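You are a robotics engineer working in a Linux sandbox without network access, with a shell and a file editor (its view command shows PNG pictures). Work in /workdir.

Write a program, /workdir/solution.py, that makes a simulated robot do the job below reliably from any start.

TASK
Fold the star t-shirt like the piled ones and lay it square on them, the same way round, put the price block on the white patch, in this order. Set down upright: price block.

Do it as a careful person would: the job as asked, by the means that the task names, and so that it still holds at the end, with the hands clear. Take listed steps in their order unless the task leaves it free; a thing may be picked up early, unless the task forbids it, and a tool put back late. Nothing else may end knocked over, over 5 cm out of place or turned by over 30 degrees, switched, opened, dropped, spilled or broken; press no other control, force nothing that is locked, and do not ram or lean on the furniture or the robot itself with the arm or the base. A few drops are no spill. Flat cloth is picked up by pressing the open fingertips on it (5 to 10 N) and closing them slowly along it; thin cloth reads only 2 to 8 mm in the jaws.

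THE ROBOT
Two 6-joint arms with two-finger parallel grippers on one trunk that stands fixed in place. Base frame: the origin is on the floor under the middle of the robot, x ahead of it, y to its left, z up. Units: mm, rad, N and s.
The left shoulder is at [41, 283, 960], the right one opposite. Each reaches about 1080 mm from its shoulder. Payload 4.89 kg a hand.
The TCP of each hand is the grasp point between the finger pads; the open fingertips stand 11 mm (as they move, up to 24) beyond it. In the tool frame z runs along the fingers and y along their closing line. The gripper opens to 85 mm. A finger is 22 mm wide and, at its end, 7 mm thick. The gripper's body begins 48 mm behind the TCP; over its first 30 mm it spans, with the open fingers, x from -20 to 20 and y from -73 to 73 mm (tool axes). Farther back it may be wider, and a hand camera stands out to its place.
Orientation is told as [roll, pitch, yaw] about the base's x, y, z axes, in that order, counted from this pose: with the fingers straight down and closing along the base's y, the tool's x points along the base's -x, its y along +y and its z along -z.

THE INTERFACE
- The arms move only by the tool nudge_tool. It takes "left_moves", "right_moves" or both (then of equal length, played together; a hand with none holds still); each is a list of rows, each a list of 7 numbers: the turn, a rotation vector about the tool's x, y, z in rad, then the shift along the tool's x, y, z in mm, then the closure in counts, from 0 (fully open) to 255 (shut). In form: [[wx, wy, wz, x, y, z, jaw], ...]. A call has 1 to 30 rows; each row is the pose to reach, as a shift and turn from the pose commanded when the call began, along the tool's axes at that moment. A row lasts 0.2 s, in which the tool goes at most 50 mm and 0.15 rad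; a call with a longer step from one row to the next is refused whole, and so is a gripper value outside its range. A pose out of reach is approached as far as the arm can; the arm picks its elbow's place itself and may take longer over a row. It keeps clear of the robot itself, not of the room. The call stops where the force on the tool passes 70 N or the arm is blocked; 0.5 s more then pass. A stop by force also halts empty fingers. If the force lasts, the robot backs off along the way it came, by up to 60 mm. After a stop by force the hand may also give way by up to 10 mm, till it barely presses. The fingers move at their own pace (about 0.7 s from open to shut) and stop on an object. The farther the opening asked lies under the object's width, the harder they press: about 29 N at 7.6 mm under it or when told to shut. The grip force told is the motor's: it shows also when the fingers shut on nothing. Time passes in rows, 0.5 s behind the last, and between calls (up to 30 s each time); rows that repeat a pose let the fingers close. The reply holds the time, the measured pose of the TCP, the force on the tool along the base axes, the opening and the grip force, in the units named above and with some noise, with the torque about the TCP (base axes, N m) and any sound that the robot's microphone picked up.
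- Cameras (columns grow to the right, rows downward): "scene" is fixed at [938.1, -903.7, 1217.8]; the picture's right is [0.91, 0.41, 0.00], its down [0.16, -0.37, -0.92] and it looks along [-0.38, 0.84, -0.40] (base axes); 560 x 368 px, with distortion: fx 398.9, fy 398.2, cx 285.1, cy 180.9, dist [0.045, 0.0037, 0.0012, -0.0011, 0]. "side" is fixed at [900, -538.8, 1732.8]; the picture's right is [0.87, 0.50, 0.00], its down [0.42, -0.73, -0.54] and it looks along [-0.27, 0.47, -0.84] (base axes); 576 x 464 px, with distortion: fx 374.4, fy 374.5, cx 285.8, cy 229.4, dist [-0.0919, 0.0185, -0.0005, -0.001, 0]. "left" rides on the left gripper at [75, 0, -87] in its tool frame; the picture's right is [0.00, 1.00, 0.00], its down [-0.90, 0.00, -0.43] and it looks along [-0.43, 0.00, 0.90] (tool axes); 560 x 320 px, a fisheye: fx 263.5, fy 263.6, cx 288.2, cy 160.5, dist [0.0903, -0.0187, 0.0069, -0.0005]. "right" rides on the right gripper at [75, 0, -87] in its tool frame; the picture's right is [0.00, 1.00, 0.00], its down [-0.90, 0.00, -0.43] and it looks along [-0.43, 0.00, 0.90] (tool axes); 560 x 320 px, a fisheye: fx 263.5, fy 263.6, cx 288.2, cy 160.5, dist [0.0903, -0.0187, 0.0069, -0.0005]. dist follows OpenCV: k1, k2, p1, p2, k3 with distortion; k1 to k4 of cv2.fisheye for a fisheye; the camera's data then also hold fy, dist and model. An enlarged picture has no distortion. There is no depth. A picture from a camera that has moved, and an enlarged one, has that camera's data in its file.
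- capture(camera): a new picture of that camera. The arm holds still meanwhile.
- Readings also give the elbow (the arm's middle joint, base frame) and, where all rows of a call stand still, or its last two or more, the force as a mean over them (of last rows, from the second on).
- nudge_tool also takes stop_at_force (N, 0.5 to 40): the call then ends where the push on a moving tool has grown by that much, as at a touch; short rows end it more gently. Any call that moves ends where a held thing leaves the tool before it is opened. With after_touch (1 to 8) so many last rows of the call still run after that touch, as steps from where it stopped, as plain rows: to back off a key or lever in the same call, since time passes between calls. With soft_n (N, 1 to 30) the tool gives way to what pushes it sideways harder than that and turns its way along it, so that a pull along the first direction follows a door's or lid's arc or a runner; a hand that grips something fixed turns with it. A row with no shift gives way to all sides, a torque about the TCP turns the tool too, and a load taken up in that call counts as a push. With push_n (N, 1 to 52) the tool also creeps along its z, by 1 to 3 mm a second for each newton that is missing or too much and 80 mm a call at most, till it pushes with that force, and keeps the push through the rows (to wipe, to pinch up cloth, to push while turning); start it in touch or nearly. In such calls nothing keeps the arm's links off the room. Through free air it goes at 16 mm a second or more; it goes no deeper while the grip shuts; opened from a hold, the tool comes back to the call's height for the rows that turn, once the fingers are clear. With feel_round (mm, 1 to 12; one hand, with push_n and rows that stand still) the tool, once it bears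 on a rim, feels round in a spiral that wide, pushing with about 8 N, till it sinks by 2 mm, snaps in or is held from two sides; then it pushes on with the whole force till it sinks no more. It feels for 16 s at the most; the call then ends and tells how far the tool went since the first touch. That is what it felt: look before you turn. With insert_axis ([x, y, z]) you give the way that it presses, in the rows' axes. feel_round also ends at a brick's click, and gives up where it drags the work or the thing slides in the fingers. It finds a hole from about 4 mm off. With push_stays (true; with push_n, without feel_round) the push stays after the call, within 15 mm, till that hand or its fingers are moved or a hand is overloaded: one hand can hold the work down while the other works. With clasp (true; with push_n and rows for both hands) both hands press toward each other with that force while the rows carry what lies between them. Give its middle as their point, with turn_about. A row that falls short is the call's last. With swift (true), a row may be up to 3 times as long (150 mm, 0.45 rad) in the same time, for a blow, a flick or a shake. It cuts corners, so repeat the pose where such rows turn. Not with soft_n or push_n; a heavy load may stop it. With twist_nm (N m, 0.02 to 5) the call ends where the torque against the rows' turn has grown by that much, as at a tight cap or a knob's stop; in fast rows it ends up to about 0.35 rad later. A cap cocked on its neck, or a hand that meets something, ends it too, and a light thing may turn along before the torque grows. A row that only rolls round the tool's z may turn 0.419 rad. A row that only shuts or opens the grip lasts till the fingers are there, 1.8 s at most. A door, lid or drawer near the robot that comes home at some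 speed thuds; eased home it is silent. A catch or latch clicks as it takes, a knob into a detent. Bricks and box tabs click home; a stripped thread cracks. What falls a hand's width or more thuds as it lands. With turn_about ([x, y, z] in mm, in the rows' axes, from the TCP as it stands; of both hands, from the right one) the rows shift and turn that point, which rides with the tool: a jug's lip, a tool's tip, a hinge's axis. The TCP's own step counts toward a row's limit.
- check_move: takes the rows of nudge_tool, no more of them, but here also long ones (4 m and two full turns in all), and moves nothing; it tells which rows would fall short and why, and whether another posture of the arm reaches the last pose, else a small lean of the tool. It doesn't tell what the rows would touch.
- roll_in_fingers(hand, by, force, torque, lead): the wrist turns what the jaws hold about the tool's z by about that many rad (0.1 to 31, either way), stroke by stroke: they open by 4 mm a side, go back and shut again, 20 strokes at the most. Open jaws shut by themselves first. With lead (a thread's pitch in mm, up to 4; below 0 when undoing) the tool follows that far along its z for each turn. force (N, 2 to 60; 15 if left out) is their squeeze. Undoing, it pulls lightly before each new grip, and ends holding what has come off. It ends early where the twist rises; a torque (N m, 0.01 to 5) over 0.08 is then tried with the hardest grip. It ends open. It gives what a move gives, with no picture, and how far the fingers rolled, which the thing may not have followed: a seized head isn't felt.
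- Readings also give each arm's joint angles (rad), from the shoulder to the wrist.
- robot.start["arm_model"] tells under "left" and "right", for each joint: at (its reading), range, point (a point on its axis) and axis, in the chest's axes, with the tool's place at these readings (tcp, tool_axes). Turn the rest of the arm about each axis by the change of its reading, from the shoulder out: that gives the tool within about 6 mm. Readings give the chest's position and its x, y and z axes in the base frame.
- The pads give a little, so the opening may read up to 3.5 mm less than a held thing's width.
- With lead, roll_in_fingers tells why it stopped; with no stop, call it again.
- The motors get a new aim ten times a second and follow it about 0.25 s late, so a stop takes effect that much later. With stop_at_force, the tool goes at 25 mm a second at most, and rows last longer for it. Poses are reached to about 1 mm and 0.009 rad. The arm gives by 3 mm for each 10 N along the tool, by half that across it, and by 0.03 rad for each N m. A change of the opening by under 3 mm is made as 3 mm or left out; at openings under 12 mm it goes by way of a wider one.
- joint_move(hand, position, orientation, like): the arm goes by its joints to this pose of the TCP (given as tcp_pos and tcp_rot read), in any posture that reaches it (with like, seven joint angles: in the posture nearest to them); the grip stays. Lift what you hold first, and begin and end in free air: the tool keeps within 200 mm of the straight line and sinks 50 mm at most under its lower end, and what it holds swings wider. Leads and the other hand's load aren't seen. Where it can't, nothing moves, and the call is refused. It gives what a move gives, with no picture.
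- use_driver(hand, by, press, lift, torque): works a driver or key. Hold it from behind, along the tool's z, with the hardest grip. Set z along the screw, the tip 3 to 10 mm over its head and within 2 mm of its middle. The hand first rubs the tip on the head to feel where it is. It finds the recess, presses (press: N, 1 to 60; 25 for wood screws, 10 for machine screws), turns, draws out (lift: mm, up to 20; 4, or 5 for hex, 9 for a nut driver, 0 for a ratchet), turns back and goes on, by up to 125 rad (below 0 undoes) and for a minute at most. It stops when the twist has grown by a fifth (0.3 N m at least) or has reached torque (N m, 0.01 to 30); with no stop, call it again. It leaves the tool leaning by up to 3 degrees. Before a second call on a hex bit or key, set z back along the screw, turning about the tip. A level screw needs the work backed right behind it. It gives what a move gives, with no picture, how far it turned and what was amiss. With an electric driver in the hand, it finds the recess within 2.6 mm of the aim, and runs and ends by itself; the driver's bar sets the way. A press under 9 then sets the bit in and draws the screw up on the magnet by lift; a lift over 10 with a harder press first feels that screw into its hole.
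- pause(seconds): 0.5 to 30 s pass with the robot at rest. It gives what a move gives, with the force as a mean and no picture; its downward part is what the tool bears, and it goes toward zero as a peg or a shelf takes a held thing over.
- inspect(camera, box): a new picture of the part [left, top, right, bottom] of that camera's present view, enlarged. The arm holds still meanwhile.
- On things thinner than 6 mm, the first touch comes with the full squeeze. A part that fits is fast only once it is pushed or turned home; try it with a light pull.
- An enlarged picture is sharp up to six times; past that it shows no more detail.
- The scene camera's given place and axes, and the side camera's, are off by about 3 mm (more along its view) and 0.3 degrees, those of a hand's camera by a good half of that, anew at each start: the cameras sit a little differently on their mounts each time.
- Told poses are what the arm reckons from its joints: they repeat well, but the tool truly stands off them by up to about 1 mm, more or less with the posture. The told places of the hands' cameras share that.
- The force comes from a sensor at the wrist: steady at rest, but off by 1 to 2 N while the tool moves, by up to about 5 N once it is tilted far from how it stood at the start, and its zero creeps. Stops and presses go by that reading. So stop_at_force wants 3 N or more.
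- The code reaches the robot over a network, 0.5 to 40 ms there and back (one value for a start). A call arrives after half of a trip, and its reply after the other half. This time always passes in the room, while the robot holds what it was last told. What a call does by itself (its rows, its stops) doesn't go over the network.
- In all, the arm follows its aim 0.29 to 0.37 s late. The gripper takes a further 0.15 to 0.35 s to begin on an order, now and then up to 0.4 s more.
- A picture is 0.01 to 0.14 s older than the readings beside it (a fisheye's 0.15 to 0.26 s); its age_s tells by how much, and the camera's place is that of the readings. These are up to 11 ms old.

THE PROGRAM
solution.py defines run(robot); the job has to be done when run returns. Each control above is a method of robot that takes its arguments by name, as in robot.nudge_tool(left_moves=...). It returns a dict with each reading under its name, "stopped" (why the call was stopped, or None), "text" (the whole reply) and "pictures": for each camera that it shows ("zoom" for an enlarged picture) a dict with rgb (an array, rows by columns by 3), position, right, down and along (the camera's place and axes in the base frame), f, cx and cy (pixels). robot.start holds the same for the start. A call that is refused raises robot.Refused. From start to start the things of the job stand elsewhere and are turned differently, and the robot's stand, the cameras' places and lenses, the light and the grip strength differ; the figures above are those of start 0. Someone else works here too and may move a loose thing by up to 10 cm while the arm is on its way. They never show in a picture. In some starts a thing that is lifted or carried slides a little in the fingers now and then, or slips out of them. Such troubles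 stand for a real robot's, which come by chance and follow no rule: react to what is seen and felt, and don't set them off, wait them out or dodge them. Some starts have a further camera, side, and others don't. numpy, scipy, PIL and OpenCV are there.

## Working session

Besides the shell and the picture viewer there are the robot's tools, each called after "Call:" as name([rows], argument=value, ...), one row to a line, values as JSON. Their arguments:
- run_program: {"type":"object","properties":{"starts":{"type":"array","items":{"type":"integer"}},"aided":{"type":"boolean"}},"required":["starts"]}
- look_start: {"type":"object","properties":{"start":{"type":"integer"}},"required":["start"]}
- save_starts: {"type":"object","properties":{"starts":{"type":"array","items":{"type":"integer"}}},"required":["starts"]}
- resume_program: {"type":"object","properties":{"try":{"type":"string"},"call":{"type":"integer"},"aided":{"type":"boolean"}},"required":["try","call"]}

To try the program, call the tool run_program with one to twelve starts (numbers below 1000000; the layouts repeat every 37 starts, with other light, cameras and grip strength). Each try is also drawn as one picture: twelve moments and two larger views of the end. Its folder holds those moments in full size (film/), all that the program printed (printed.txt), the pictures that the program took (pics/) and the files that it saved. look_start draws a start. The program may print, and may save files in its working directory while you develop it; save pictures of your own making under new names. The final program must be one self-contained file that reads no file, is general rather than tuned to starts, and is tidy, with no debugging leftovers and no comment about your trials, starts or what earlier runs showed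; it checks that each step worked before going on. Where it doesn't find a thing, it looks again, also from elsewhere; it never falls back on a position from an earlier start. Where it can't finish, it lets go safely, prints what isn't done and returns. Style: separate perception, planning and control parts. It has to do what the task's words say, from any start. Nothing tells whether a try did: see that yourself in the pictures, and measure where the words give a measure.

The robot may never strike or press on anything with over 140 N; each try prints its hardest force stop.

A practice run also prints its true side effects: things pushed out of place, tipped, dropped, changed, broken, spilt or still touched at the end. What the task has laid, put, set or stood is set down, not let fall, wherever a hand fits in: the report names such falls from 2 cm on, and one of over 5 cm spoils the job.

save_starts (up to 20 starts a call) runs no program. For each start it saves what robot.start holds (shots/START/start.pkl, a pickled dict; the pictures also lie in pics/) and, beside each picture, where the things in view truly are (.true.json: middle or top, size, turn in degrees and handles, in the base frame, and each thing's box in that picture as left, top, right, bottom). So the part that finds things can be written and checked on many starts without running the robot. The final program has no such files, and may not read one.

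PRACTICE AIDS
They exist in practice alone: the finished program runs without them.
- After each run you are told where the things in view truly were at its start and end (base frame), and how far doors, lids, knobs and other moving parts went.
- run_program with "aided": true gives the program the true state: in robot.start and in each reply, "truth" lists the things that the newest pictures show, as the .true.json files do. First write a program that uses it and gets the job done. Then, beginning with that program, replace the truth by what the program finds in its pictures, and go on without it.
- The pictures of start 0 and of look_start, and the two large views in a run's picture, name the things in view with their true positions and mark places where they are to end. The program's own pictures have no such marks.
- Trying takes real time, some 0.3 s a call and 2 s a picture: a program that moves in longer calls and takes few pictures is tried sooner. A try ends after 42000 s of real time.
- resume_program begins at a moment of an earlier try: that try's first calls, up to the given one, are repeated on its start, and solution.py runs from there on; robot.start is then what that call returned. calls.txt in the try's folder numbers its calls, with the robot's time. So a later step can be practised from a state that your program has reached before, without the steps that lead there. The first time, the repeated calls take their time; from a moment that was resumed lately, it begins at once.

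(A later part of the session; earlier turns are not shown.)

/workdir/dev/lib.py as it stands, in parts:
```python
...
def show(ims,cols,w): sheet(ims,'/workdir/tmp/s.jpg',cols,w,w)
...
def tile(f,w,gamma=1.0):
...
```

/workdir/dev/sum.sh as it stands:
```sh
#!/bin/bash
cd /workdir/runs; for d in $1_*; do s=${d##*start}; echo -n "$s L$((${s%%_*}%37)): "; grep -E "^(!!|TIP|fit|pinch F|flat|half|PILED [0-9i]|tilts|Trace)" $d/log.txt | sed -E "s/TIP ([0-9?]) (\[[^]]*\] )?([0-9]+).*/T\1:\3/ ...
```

Call:
run_program(starts=[3589,3600,3606,3596,3612,3599,3605,3622,3624,3592,3604,3611], aided=true)

```text
start 3589: the program ran to its end; ended at 421 s after 247 calls; force stops 0; side effects: none; picture: runs/027_start3589/film.png
truly, at the start (base frame, mm): blue star t-shirt middle [835.0, 458.0, 778.0], its own corners (two of the hem, then the upper outer ends) [[775.0, 491.0, 746.0], [824.0, 464.0, 745.0], [816.0, 362.0, 745.0], [822.0, 558.0, 749.0]], the middle of its top edge [912.0, 412.0, 745.0], 21% lying open; price block middle [723.0, -442.0, 755.0], turned 123.0 degrees; white patch top [652.0, -204.0, 748.0], turned -90.0 degrees; black stall board middle [790.0, -204.0, 744.0], turned -90.0 degrees; folded blue t-shirt middle [825.0, -209.0, 779.0], turned -89.0 degrees; folded blue t-shirt middle [835.0, -205.0, 758.0], turned -91.0 degrees; white tub middle [828.0, 458.0, 780.0], turned -118.0 degrees
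truly, at the end (base frame, mm): blue star t-shirt middle [873.0, 227.0, 748.0], its own corners (two of the hem, then the upper outer ends) [[793.0, 161.0, 753.0], [923.0, 4.0, 766.0], [692.0, 123.0, 747.0], [887.0, 406.0, 753.0]], the middle of its top edge [767.0, 370.0, 747.0], 60% lying open; price block middle [723.0, -442.0, 755.0], turned 123.0 degrees; white patch top [652.0, -204.0, 748.0], turned -90.0 degrees; white tub middle [827.0, 589.0, 780.0], turned -90.0 degrees
The shirt is taken up anew: the shirt slipped out of a hand.
The shirt is taken up anew: the shirt does not lie flat.
The shirt is taken up anew: a move ended early: stopped in row 10 (left hand): the held thing left the tool; the commanded pose is now the measured on
The shirt is taken up anew: it does not hang by the right corners.
The shirt is taken up anew: it does not hang by the right corners.
RuntimeError('cap')
                                                                            ^^^^^^^^^^^^^^^^^^^^^^^^^
RuntimeError: cap

start 3600: the program ran to its end; ended at 406 s after 257 calls; force stops 0; side effects: none; picture: runs/027_start3600/film.png
truly, at the start (base frame, mm): blue star t-shirt middle [785.0, 418.0, 778.0], its own corners (two of the hem, then the upper outer ends) [[716.0, 420.0, 746.0], [772.0, 418.0, 745.0], [809.0, 323.0, 745.0], [730.0, 502.0, 749.0]], the middle of its top edge [874.0, 409.0, 745.0], 21% lying open; price block middle [631.0, -388.0, 755.0], turned 78.0 degrees; white patch top [562.0, -170.0, 748.0], turned -90.0 degrees; folded blue t-shirt middle [734.0, -175.0, 779.0], turned -89.0 degrees; black stall board middle [699.0, -170.0, 744.0], turned -90.0 degrees; folded blue t-shirt middle [744.0, -171.0, 758.0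], turned -91.0 degrees
truly, at the end (base frame, mm): blue star t-shirt middle [691.0, 213.0, 767.0], its own corners (two of the hem, then the upper outer ends) [[672.0, 204.0, 772.0], [680.0, 171.0, 769.0], [757.0, 99.0, 741.0], [604.0, 219.0, 745.0]], the middle of its top edge [693.0, 247.0, 741.0], 20% lying open; price block middle [631.0, -388.0, 755.0], turned 78.0 degrees; white patch top [562.0, -170.0, 748.0], turned -90.0 degrees; folded blue t-shirt middle [734.0, -175.0, 779.0], turned -89.0 degrees; black stall board middle [699.0, -170.0, 744.0], turned -90.0 degrees; folded blue t-shirt middle [744.0, -171.0, 758.0], turned -91.0 degrees; white tub middle [781.0, 415.0, 780.0], turned -93.0 degrees
The shirt is taken up anew: the shirt slipped out of a hand.
The shirt is taken up anew: the fingers get no hold of the lowest tip.
The shirt is taken up anew: the fingers get no hold of the lowest tip.
The shirt is taken up anew: the fingers get no hold of the lowest tip.
The shirt is taken up anew: the fingers get no hold of the lowest tip.
The shirt is taken up anew: the fingers get no hold of the lowest tip.
Not done: folding the shirt, as it did not come out right.
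Not done: placing the price block, which comes after the shirt.

start 3606: the program ran to its end; ended at 409 s after 232 calls; force stops 0; side effects: none; picture: runs/027_start3606/film.png
truly, at the start (base frame, mm): blue star t-shirt middle [829.0, 508.0, 778.0], its own corners (two of the hem, then the upper outer ends) [[760.0, 501.0, 746.0], [816.0, 506.0, 745.0], [866.0, 417.0, 745.0], [762.0, 584.0, 749.0]], the middle of its top edge [918.0, 512.0, 745.0], 21% lying open; price block middle [689.0, -299.0, 755.0], turned 116.0 degrees; white patch top [605.0, -115.0, 748.0], turned -94.0 degrees; folded blue t-shirt middle [777.0, -131.0, 779.0], turned -92.0 degrees; black stall board middle [742.0, -124.0, 744.0], turned -94.0 degrees; folded blue t-shirt middle [787.0, -130.0, 758.0], turned -95.0 degrees; white tub middle [823.0, 504.0, 780.0], turned -84.0 degrees
truly, at the end (base frame, mm): blue star t-shirt middle [740.0, 234.0, 748.0], its own corners (two of the hem, then the upper outer ends) [[889.0, 138.0, 742.0], [600.0, 147.0, 752.0], [589.0, 190.0, 741.0], [919.0, 238.0, 741.0]], the middle of its top edge [741.0, 121.0, 743.0], 49% lying open; price block middle [689.0, -299.0, 755.0], turned 116.0 degrees; white patch top [605.0, -115.0, 748.0], turned -94.0 degrees; white tub middle [813.0, 691.0, 780.0], turned -90.0 degrees
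The shirt is taken up anew: the shirt slipped out of a hand.
The shirt is taken up anew: the shirt does not lie flat.
The shirt is taken up anew: it does not hang by the right corners.
The shirt is taken up anew: it does not hang by the right corners.
RuntimeError('cap')
                                                                            ^^^^^^^^^^^^^^^^^^^^^^^^^
RuntimeError: cap

start 3596: the program ran to its end; ended at 484 s after 316 calls; force stops 0; side effects: none; picture: runs/027_start3596/film.png
truly, at the start (base frame, mm): blue star t-shirt middle [743.0, 419.0, 778.0], its own corners (two of the hem, then the upper outer ends) [[674.0, 417.0, 746.0], [730.0, 418.0, 745.0], [774.0, 326.0, 745.0], [681.0, 499.0, 749.0]], the middle of its top edge [832.0, 417.0, 745.0], 21% lying open; price block middle [723.0, -346.0, 755.0], turned 93.0 degrees; white patch top [654.0, -139.0, 748.0], turned -89.0 degrees; white tub middle [737.0, 415.0, 780.0], turned -88.0 degrees; folded blue t-shirt middle [826.0, -140.0, 779.0], turned -88.0 degrees; black stall board middle [791.0, -136.0, 744.0], turned -89.0 degrees; folded blue t-shirt middle [837.0, -135.0, 758.0], turned -90.0 degrees
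truly, at the end (base frame, mm): blue star t-shirt middle [818.0, -138.0, 802.0], its own corners (two of the hem, then the upper outer ends) [[902.0, -141.0, 792.0], [903.0, -193.0, 792.0], [825.0, -123.0, 805.0], [866.0, -155.0, 792.0]], the middle of its top edge [925.0, -120.0, 798.0], 27% lying open; price block middle [652.0, -140.0, 763.0], turned 91.0 degrees; white patch top [654.0, -139.0, 748.0], turned -89.0 degrees; white tub middle [739.0, 415.0, 780.0], turned -88.0 degrees; folded blue t-shirt middle [826.0, -140.0, 779.0], turned -88.0 degrees; black stall board middle [791.0, -136.0, 744.0], turned -89.0 degrees; folded blue t-shirt middle [837.0, -135.0, 758.0], turned -90.0 degrees
The shirt is taken up anew: the shirt slipped out of a hand.
The shirt is taken up anew: the fingers get no hold of the lowest tip.
The shirt is taken up anew: it does not hang by the right corners.
The shirt is taken up anew: a move ended early: stopped in row 14 (left hand): the held thing left the tool; the commanded pose is now the measured on
The price block: the load slipped out of a hand.

start 3612: the program ran to its end; ended at 346 s after 210 calls; force stops 0; side effects: none; picture: runs/027_start3612/film.png
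truly, at the start (base frame, mm): blue star t-shirt middle [758.0, 439.0, 778.0], its own corners (two of the hem, then the upper outer ends) [[690.0, 440.0, 746.0], [746.0, 438.0, 745.0], [784.0, 344.0, 745.0], [701.0, 522.0, 749.0]], the middle of its top edge [847.0, 432.0, 745.0], 21% lying open; price block middle [626.0, -395.0, 755.0], turned 108.0 degrees; white patch top [558.0, -173.0, 748.0], turned -91.0 degrees; folded blue t-shirt middle [730.0, -180.0, 779.0], turned -89.0 degrees; folded blue t-shirt middle [740.0, -177.0, 758.0], turned -92.0 degrees; black stall board middle [696.0, -175.0, 744.0], turned -91.0 degrees; white tub middle [752.0, 436.0, 780.0], turned -91.0 degrees; grey tub middle [999.0, -270.0, 780.0], turned -90.0 degrees; tea towel middle [1004.0, -287.0, 767.0], its own corners [[980.0, -247.0, 745.0], [1091.0, -252.0, 751.0], [1111.0, -313.0, 824.0], [920.0, -401.0, 752.0]], 23% lying open
truly, at the end (base frame, mm): blue star t-shirt middle [694.0, 194.0, 744.0], its own corners (two of the hem, then the upper outer ends) [[551.0, 418.0, 742.0], [864.0, 414.0, 750.0], [733.0, 94.0, 750.0], [480.0, 92.0, 706.0]], the middle of its top edge [695.0, 5.0, 743.0], 87% lying open; price block middle [626.0, -395.0, 755.0], turned 108.0 degrees; white patch top [558.0, -173.0, 748.0], turned -91.0 degrees; folded blue t-shirt middle [730.0, -180.0, 779.0], turned -89.0 degrees; black stall board middle [696.0, -175.0, 744.0], turned -91.0 degrees; folded blue t-shirt middle [740.0, -177.0, 758.0], turned -92.0 degrees; white tub middle [752.0, 643.0, 780.0], turned -90.0 degrees; long project board middle [889.0, 110.0, 549.0], turned -90.0 degrees
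The shirt is taken up anew: the shirt slipped out of a hand.
The shirt is taken up anew: it does not hang by the right corners.
The shirt is taken up anew: the shirt does not lie flat.
The shirt is taken up anew: the star is not to be seen.
The shirt is taken up anew: the fingers get no hold of the shirt.
RuntimeError('cap')
                                                                            ^^^^^^^^^^^^^^^^^^^^^^^^^
RuntimeError: cap

start 3599: the program ran to its end; ended at 345 s after 207 calls; force stops 0; side effects: fair tee is still touched; picture: runs/027_start3599/film.png
truly, at the start (base frame, mm): blue star t-shirt middle [840.0, 475.0, 778.0], its own corners (two of the hem, then the upper outer ends) [[772.0, 480.0, 746.0], [827.0, 475.0, 745.0], [861.0, 379.0, 745.0], [788.0, 561.0, 749.0]], the middle of its top edge [928.0, 463.0, 745.0], 21% lying open; price block middle [631.0, -420.0, 755.0], turned 59.0 degrees; white patch top [609.0, -213.0, 748.0], turned -89.0 degrees; folded blue t-shirt middle [782.0, -214.0, 779.0], turned -88.0 degrees; black stall board middle [747.0, -210.0, 744.0], turned -89.0 degrees; folded blue t-shirt middle [792.0, -209.0, 758.0], turned -90.0 degrees
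truly, at the end (base frame, mm): blue star t-shirt middle [759.0, -214.0, 801.0], its own corners (two of the hem, then the upper outer ends) [[866.0, -209.0, 791.0], [872.0, -298.0, 791.0], [796.0, -263.0, 807.0], [731.0, -222.0, 797.0]], the middle of its top edge [839.0, -158.0, 794.0], 31% lying open; price block middle [631.0, -420.0, 755.0], turned 59.0 degrees; white patch top [609.0, -213.0, 748.0], turned -89.0 degrees; folded blue t-shirt middle [782.0, -214.0, 779.0], turned -88.0 degrees; folded blue t-shirt middle [792.0, -209.0, 758.0], turned -90.0 degrees; black stall board middle [747.0, -210.0, 744.0], turned -89.0 degrees; grey tub middle [1049.0, -320.0, 780.0], turned -90.0 degrees; tea towel middle [1054.0, -337.0, 767.0], its own corners [[1030.0, -297.0, 745.0], [1141.0, -302.0, 751.0], [1161.0, -363.0, 824.0], [970.0, -451.0, 752.0]], 23% lying open; white tub middle [812.0, 589.0, 780.0], turned -90.0 degrees; kit tray middle [939.0, -140.0, 392.0], turned -90.0 degrees
The shirt is taken up anew: FORCED slip.
The shirt is taken up anew: it lies 32 mm off the pile.
RuntimeError('cap')
                                                                            ^^^^^^^^^^^^^^^^^^^^^^^^^
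RuntimeError: cap

start 3605: the program ran to its end; ended at 370 s after 207 calls; force stops 0; side effects: none; picture: runs/027_start3605/film.png
truly, at the start (base frame, mm): blue star t-shirt middle [779.0, 353.0, 778.0], its own corners (two of the hem, then the upper outer ends) [[716.0, 327.0, 746.0], [768.0, 348.0, 745.0], [841.0, 277.0, 745.0], [694.0, 406.0, 749.0]], the middle of its top edge [864.0, 383.0, 745.0], 21% lying open; price block middle [695.0, -414.0, 755.0], turned 97.0 degrees; white patch top [606.0, -222.0, 748.0], turned -85.0 degrees; folded blue t-shirt middle [778.0, -214.0, 779.0], turned -84.0 degrees; black stall board middle [743.0, -212.0, 744.0], turned -85.0 degrees; folded blue t-shirt middle [790.0, -205.0, 758.0], turned -87.0 degrees; white tub middle [775.0, 348.0, 780.0], turned -68.0 degrees
truly, at the end (base frame, mm): blue star t-shirt middle [780.0, 172.0, 747.0], its own corners (two of the hem, then the upper outer ends) [[890.0, 393.0, 765.0], [744.0, 332.0, 745.0], [532.0, 104.0, 751.0], [810.0, 81.0, 753.0]], the middle of its top edge [768.0, -10.0, 742.0], 63% lying open; price block middle [695.0, -414.0, 755.0], turned 97.0 degrees; white patch top [606.0, -222.0, 748.0], turned -85.0 degrees; folded blue t-shirt middle [777.0, -215.0, 779.0], turned -85.0 degrees; black stall board middle [743.0, -212.0, 744.0], turned -85.0 degrees; folded blue t-shirt middle [790.0, -205.0, 758.0], turned -87.0 degrees
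The shirt is taken up anew: FORCED slip.
The shirt is taken up anew: it does not hang by the right corners.
The shirt is taken up anew: it does not hang by the right corners.
The shirt is taken up anew: the shirt does not lie flat.
RuntimeError('cap')
                                                                            ^^^^^^^^^^^^^^^^^^^^^^^^^
RuntimeError: cap

start 3622: the program ran to its end; ended at 345 s after 194 calls; force stops 0; side effects: none; picture: runs/027_start3622/film.png
truly, at the start (base frame, mm): blue star t-shirt middle [813.0, 450.0, 778.0], its own corners (two of the hem, then the upper outer ends) [[746.0, 463.0, 746.0], [801.0, 452.0, 745.0], [824.0, 353.0, 745.0], [770.0, 542.0, 749.0]], the middle of its top edge [900.0, 430.0, 745.0], 21% lying open; price block middle [635.0, -352.0, 755.0], turned 100.0 degrees; white patch top [603.0, -181.0, 748.0], turned -91.0 degrees; folded blue t-shirt middle [775.0, -190.0, 779.0], turned -90.0 degrees; black stall board middle [741.0, -185.0, 744.0], turned -91.0 degrees; folded blue t-shirt middle [785.0, -187.0, 758.0], turned -93.0 degrees; white tub middle [806.0, 448.0, 780.0], turned -100.0 degrees
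truly, at the end (base frame, mm): blue star t-shirt middle [785.0, 243.0, 761.0], its own corners (two of the hem, then the upper outer ends) [[851.0, 409.0, 746.0], [750.0, 246.0, 747.0], [744.0, 88.0, 745.0], [674.0, 240.0, 746.0]], the middle of its top edge [702.0, 154.0, 744.0], 26% lying open; price block middle [635.0, -352.0, 755.0], turned 100.0 degrees; white patch top [603.0, -181.0, 748.0], turned -91.0 degrees; white tub middle [806.0, 636.0, 780.0], turned -90.0 degrees
The shirt is taken up anew: FORCED slip.
The shirt is taken up anew: a move ended early: stopped in row 16 (right hand): the held thing left the tool; the commanded pose is now the measured o
The shirt is taken up anew: a move ended early: stopped in row 17 (right hand): the held thing left the tool; the commanded pose is now the measured o
The shirt is taken up anew: it does not hang by the right corners.
RuntimeError('cap')
                                                                            ^^^^^^^^^^^^^^^^^^^^^^^^^
RuntimeError: cap

start 3624: the program ran to its end; ended at 377 s after 219 calls; force stops 0; side effects: none; picture: runs/027_start3624/film.png
truly, at the start (base frame, mm): blue star t-shirt middle [866.0, 522.0, 778.0], its own corners (two of the hem, then the upper outer ends) [[797.0, 520.0, 746.0], [853.0, 521.0, 745.0], [897.0, 430.0, 745.0], [804.0, 602.0, 749.0]], the middle of its top edge [955.0, 521.0, 745.0], 21% lying open; price block middle [757.0, -345.0, 755.0], turned 127.0 degrees; white patch top [654.0, -140.0, 748.0], turned -91.0 degrees; folded blue t-shirt middle [826.0, -146.0, 779.0], turned -89.0 degrees; black stall board middle [791.0, -141.0, 744.0], turned -91.0 degrees; folded blue t-shirt middle [836.0, -143.0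, 758.0], turned -92.0 degrees; white tub middle [860.0, 519.0, 780.0], turned -88.0 degrees
truly, at the end (base frame, mm): blue star t-shirt middle [836.0, 233.0, 747.0], its own corners (two of the hem, then the upper outer ends) [[975.0, 438.0, 757.0], [825.0, 429.0, 757.0], [579.0, 190.0, 731.0], [852.0, 137.0, 752.0]], the middle of its top edge [802.0, 52.0, 742.0], 68% lying open; price block middle [757.0, -345.0, 755.0], turned 127.0 degrees; white patch top [654.0, -140.0, 748.0], turned -91.0 degrees; folded blue t-shirt middle [826.0, -146.0, 779.0], turned -89.0 degrees; black stall board middle [791.0, -141.0, 744.0], turned -91.0 degrees; folded blue t-shirt middle [836.0, -143.0, 758.0], turned -92.0 degrees
The shirt is taken up anew: FORCED slip.
The shirt is taken up anew: it does not hang by the right corners.
The shirt is taken up anew: the shirt does not lie flat.
RuntimeError('cap')
                                                                            ^^^^^^^^^^^^^^^^^^^^^^^^^
RuntimeError: cap

start 3592: the program ran to its end; ended at 379 s after 235 calls; force stops 0; side effects: none; picture: runs/027_start3592/film.png
truly, at the start (base frame, mm): blue star t-shirt middle [885.0, 387.0, 778.0], its own corners (two of the hem, then the upper outer ends) [[817.0, 378.0, 746.0], [873.0, 385.0, 745.0], [924.0, 297.0, 745.0], [817.0, 461.0, 749.0]], the middle of its top edge [974.0, 393.0, 745.0], 20% lying open; price block middle [701.0, -462.0, 755.0], turned 96.0 degrees; white patch top [656.0, -275.0, 748.0], turned -88.0 degrees; folded blue t-shirt middle [828.0, -272.0, 779.0], turned -86.0 degrees; white tub middle [879.0, 383.0, 780.0], turned -83.0 degrees; black stall board middle [793.0, -269.0, 744.0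], turned -88.0 degrees; folded blue t-shirt middle [840.0, -266.0, 758.0], turned -89.0 degrees
truly, at the end (base frame, mm): blue star t-shirt middle [871.0, 56.0, 747.0], its own corners (two of the hem, then the upper outer ends) [[697.0, 165.0, 742.0], [919.0, 329.0, 752.0], [736.0, 58.0, 753.0], [812.0, -157.0, 762.0]], the middle of its top edge [934.0, -99.0, 755.0], 60% lying open; price block middle [701.0, -462.0, 755.0], turned 96.0 degrees; white patch top [653.0, -276.0, 748.0], turned -89.0 degrees; white tub middle [858.0, 535.0, 780.0], turned -89.0 degrees; caddy handle middle [871.0, 230.0, 583.0], turned 90.0 degrees
The shirt is taken up anew: it lies 55 mm off the pile.
The shirt is taken up anew: it does not hang by the right corners.
RuntimeError('cap')
                                                                            ^^^^^^^^^^^^^^^^^^^^^^^^^
RuntimeError: cap

start 3604: the program ran to its end; ended at 428 s after 274 calls; force stops 0; side effects: none; picture: runs/027_start3604/film.png
truly, at the start (base frame, mm): blue star t-shirt middle [879.0, 302.0, 778.0], its own corners (two of the hem, then the upper outer ends) [[810.0, 301.0, 746.0], [867.0, 302.0, 745.0], [909.0, 209.0, 745.0], [819.0, 383.0, 749.0]], the middle of its top edge [968.0, 299.0, 745.0], 21% lying open; price block middle [727.0, -496.0, 755.0], turned 114.0 degrees; white patch top [699.0, -240.0, 748.0], turned -91.0 degrees; white tub middle [873.0, 299.0, 780.0], turned -89.0 degrees
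truly, at the end (base frame, mm): blue star t-shirt middle [959.0, 159.0, 752.0], its own corners (two of the hem, then the upper outer ends) [[908.0, 337.0, 742.0], [909.0, 337.0, 746.0], [849.0, 77.0, 741.0], [915.0, 99.0, 741.0]], the middle of its top edge [1029.0, -39.0, 771.0], 43% lying open; price block middle [727.0, -496.0, 755.0], turned 114.0 degrees; white patch top [713.0, -221.0, 748.0], turned -100.0 degrees; white tub middle [865.0, 552.0, 780.0], turned -86.0 degrees
The shirt is taken up anew: it lies 55 mm off the pile.
The shirt is taken up anew: it does not hang by the right corners.
RuntimeError('cap')
                                                                            ^^^^^^^^^^^^^^^^^^^^^^^^^
RuntimeError: cap

start 3611: the program ran to its end; ended at 411 s after 249 calls; force stops 0; side effects: none; picture: runs/027_start3611/film.png
truly, at the start (base frame, mm): blue star t-shirt middle [918.0, 445.0, 778.0], its own corners (two of the hem, then the upper outer ends) [[849.0, 449.0, 746.0], [905.0, 445.0, 745.0], [940.0, 350.0, 745.0], [864.0, 530.0, 749.0]], the middle of its top edge [1006.0, 435.0, 745.0], 21% lying open; price block middle [755.0, -471.0, 755.0], turned 109.0 degrees; white patch top [708.0, -260.0, 748.0], turned -90.0 degrees; folded blue t-shirt middle [880.0, -264.0, 779.0], turned -88.0 degrees; black stall board middle [845.0, -259.0, 744.0], turned -90.0 degrees; folded blue t-shirt middle [890.0, -260.0, 758.0], turned -91.0 degrees
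truly, at the end (base frame, mm): blue star t-shirt middle [905.0, 106.0, 746.0], its own corners (two of the hem, then the upper outer ends) [[953.0, -129.0, 763.0], [878.0, 97.0, 746.0], [1008.0, 361.0, 749.0], [696.0, -23.0, 748.0]], the middle of its top edge [781.0, 229.0, 742.0], 71% lying open; price block middle [755.0, -471.0, 755.0], turned 109.0 degrees; white patch top [717.0, -233.0, 748.0], turned -103.0 degrees; white tub middle [913.0, 539.0, 780.0], turned -90.0 degrees
The shirt is taken up anew: it lies 57 mm off the pile.
The shirt is taken up anew: it does not hang by the right corners.
RuntimeError('cap')
                                                                            ^^^^^^^^^^^^^^^^^^^^^^^^^
RuntimeError: cap
```

```bash
cd /workdir; dev/sum.sh 027 1300 | sed -E 's/it does not hang by the right corners/NOFIT/g; s/the fingers get no hold of the/nohold/g; s/\{0\.[0-9]+\};//g; s/!! RuntimeError.*//; s/ rim [^;]*//g; s/: the held thing left the tool/ LEFT/g' | grep -v '^$'; cat > tmp/t_v.py <<'E'
import sys; sys.path.insert(0,'/workdir/dev')
from lib import *
ims=[]
for r in sorted(glob.glob(f'/workdir/runs/{sys.argv[1]}_*')):
    last=''
    for f in sorted(glob.glob(f'{r}/d/*.pkl')):
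        tag=os.path.basename(f)[4:-4]
        if tag in('lay_flat','double_up') and tag!=last and int(os.path.basename(f)[:3])>11: ims.append(tile(f,225))
        last=tag
show(ims,8,225)
E
python3 tmp/t_v.py 027
```

```text
3589 L0: !! the shirt slipped out of a hand.;T3:357;T1:415;f0.96;f0.72;flat chest;!! the shirt does not lie flat.;T2:379;T1:367;!! stopped in row 10 (left hand) LEFT;T1:367;T3:422;T3:383;T0:378;f0.67;f0.55;!! NOFIT.;T1:226;T3:403;T3:404;T3:402;T3:402;f0.55;f0.9;!! NOFIT.;
3592 L3: T3:260;T1:450;f1.0;f0.71;flat chest;hem-430;{0.0, 0.0};[-218.8, -3.5] top -0.84 end -3.52;{0.3, 0.1};{0.73, 0.3};PILED 17.75 star [-0.7, -8.5] 1.14;PILED 16.36 star [-2.5, -4.8] 1.84;PILED 14.9 star [-6.0, 0.7] 1.47;!! it lies 55 mm off the pile.;T1:444;T3:408;T1:393;f0.89;f0.86;!! NOFIT.;
3596 L7: T3:264;!! the shirt slipped out of a hand.;T3:174;TIP none;T2:211;TIP none;!! nohold lowest tip.;T3:174;T3:416;f0.53;f0.72;!! NOFIT.;!! stopped in row 14 (left hand) LEFT;T3:205;T1:466;f0.93;f0.69;flat chest;hem-428;{0.0, 0.1};[-223.3, -23.0] top -4.71 end -23.01;{0.3, 0.35};{0.3, 0.3};PILED 5.05 star [-0.1, 1.2] -0.83;PILED 9.25 star [-0.6, 3.5] 0.24;PILED 9.25 star [-1.4, 4.6] 0.01;!! The price block: the load slipped out of a hand.;
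3599 L10: T3:262;T1:458;f1.0;f0.72;flat chest;!! FORCED slip.;T3:471;T1:439;f0.98;f0.71;flat chest;hem-420;{0.0, 0.0};[-215.4, -5.7] top -3.36 end -5.73;{0.3, 0.1};{0.4, 0.3};PILED 37.09 star [-30.9, 4.3] 11.76;PILED 32.58 star [-30.0, 6.7] 9.25;PILED 32.17 star [-30.3, 7.3] 8.64;!! it lies 32 mm off the pile.;
3600 L11: !! the shirt slipped out of a hand.;T3:281;T2:297;T2:279;T3:296;!! nohold lowest tip.;T3:281;T2:298;T2:279;T3:296;!! nohold lowest tip.;T2:284;T2:298;T2:278;T3:292;!! nohold lowest tip.;T2:288;T2:298;T2:278;T3:292;!! nohold lowest tip.;T2:288;T2:298;T2:278;T3:296;!! nohold lowest tip.;!! Not done: folding the shirt, as it did not come out right.;!! Not done: placing the price block, which comes after the shirt.;
3604 L15: T3:262;T1:453;f1.0;f0.71;flat chest;hem-435;{0.1, 0.0};[-226.4, -19.8] top -1.05 end -19.77;{0.3, 0.35};{0.5, 0.31};PILED 12.63 star [-6.1, -1.2] 0.23;PILED 15.62 star [-6.5, 4.7] 1.79;PILED 15.33 star [-7.0, 3.4] 1.36;!! it lies 55 mm off the pile.;T2:303;T2:309;T2:298;T2:400;T0:415;T0:415;T0:414;f0.71;f0.89;!! NOFIT.;
3605 L16: T3:259;T1:453;f1.0;f0.63;flat chest;!! FORCED slip.;T0:464;T2:414;T0:349;f0.78;f0.65;!! NOFIT.;T2:359;T0:442;f0.63;f0.7;!! NOFIT.;T2:297;T0:435;f0.98;f0.68;flat BACK;!! the shirt does not lie flat.;
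3606 L17: !! the shirt slipped out of a hand.;T3:282;T1:458;f0.97;f0.7;flat chest;!! the shirt does not lie flat.;T2:337;T1:404;f0.77;f0.92;!! NOFIT.;T3:274;T1:396;f0.96;f0.94;!! NOFIT.;T3:314;T1:460;f1.0;f0.67;flat chest;hem-438;{0.0, 0.1};
3611 L22: T3:257;T1:450;f1.0;f0.71;flat chest;hem-434;{0.1, 0.0};[-222.5, -32.1] top -0.91 end -32.1;{0.31, 0.35};{0.45, 0.3};PILED 28.34 star [4.5, -3.1] -9.01;PILED 14.82 star [3.0, -1.3] -4.63;PILED 16.54 star [3.2, 0.2] -4.42;!! it lies 57 mm off the pile.;T2:287;T2:291;T2:290;T0:457;T2:451;f0.74;f1.0;!! NOFIT.;
3612 L23: T3:254;!! the shirt slipped out of a hand.;T1:330;T3:435;f0.66;f0.97;!! NOFIT.;T0:471;f0.9;f0.66;flat BACK;!! the shirt does not lie flat.;T3:376;T1:433;f0.89;f0.62;flat BACK;!! the star is not to be seen.;pinch False !! nohold shirt.;
3622 L33: T3:253;T1:464;f1.0;f0.62;flat chest;hem-432;{0.0, 0.0};!! FORCED slip.;T2:408;T0:442;f0.97;f0.72;flat BACK;!! stopped in row 16 (right hand) LEFT;T2:448;T0:462;f0.97;f0.59;flat BACK;!! stopped in row 17 (right hand) LEFT;T2:441;T0:428;f0.62;f0.53;!! NOFIT.;
3624 L35: T3:259;T1:452;f0.98;f0.71;flat chest;hem-433;{0.0, 0.1};[-225.1, -23.5] top -1.78 end -23.53;{0.3, 0.35};!! FORCED slip.;T3:324;T3:324;T3:333;T1:427;T3:401;f0.84;f0.72;!! NOFIT.;T2:262;T0:449;f0.96;f0.59;flat BACK;!! the shirt does not lie flat.;
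```

```bash
cd /workdir; ls; ls dev; wc -l dev/f*.py dev/z_dev.py dev/x1.py; cat dev/build.sh
```

```text
__pycache__
dev
pics
runs
shots
solution.py
start0
tmp
a1.py
a2.py
a3.py
a4.py
a5.py
a6.py
a7.py
a8.py
base0.py
build.sh
clear.py
d_dev.py
e1.py
e2.py
e3.py
e4.py
e5.py
edges.json
f1_geom.py
f2_see.py
f3_plan.py
f4_rig.py
f5_job.py
fake.py
fake2.py
fake_sil.py
grid.py
h.py
h2.py
kin0.py
lib.py
old1
old2
old3
old4
old5
p1_geom.py
p2_cam.py
p3_top.py
p4_rig.py
p5_hang.py
p6_things.py
sheet.py
sum.sh
tops.py
util.py
x1.py
x2.py
z_dev.py
  162 dev/f1_geom.py
  306 dev/f2_see.py
  341 dev/f3_plan.py
  175 dev/f4_rig.py
  461 dev/f5_job.py
   78 dev/fake.py
   67 dev/fake2.py
   17 dev/fake_sil.py
   89 dev/z_dev.py
   38 dev/x1.py
 1734 total
#!/bin/bash
cd /workdir/dev; cat "$@" > ../solution.py; python3 -m py_compile ../solution.py && echo built
```

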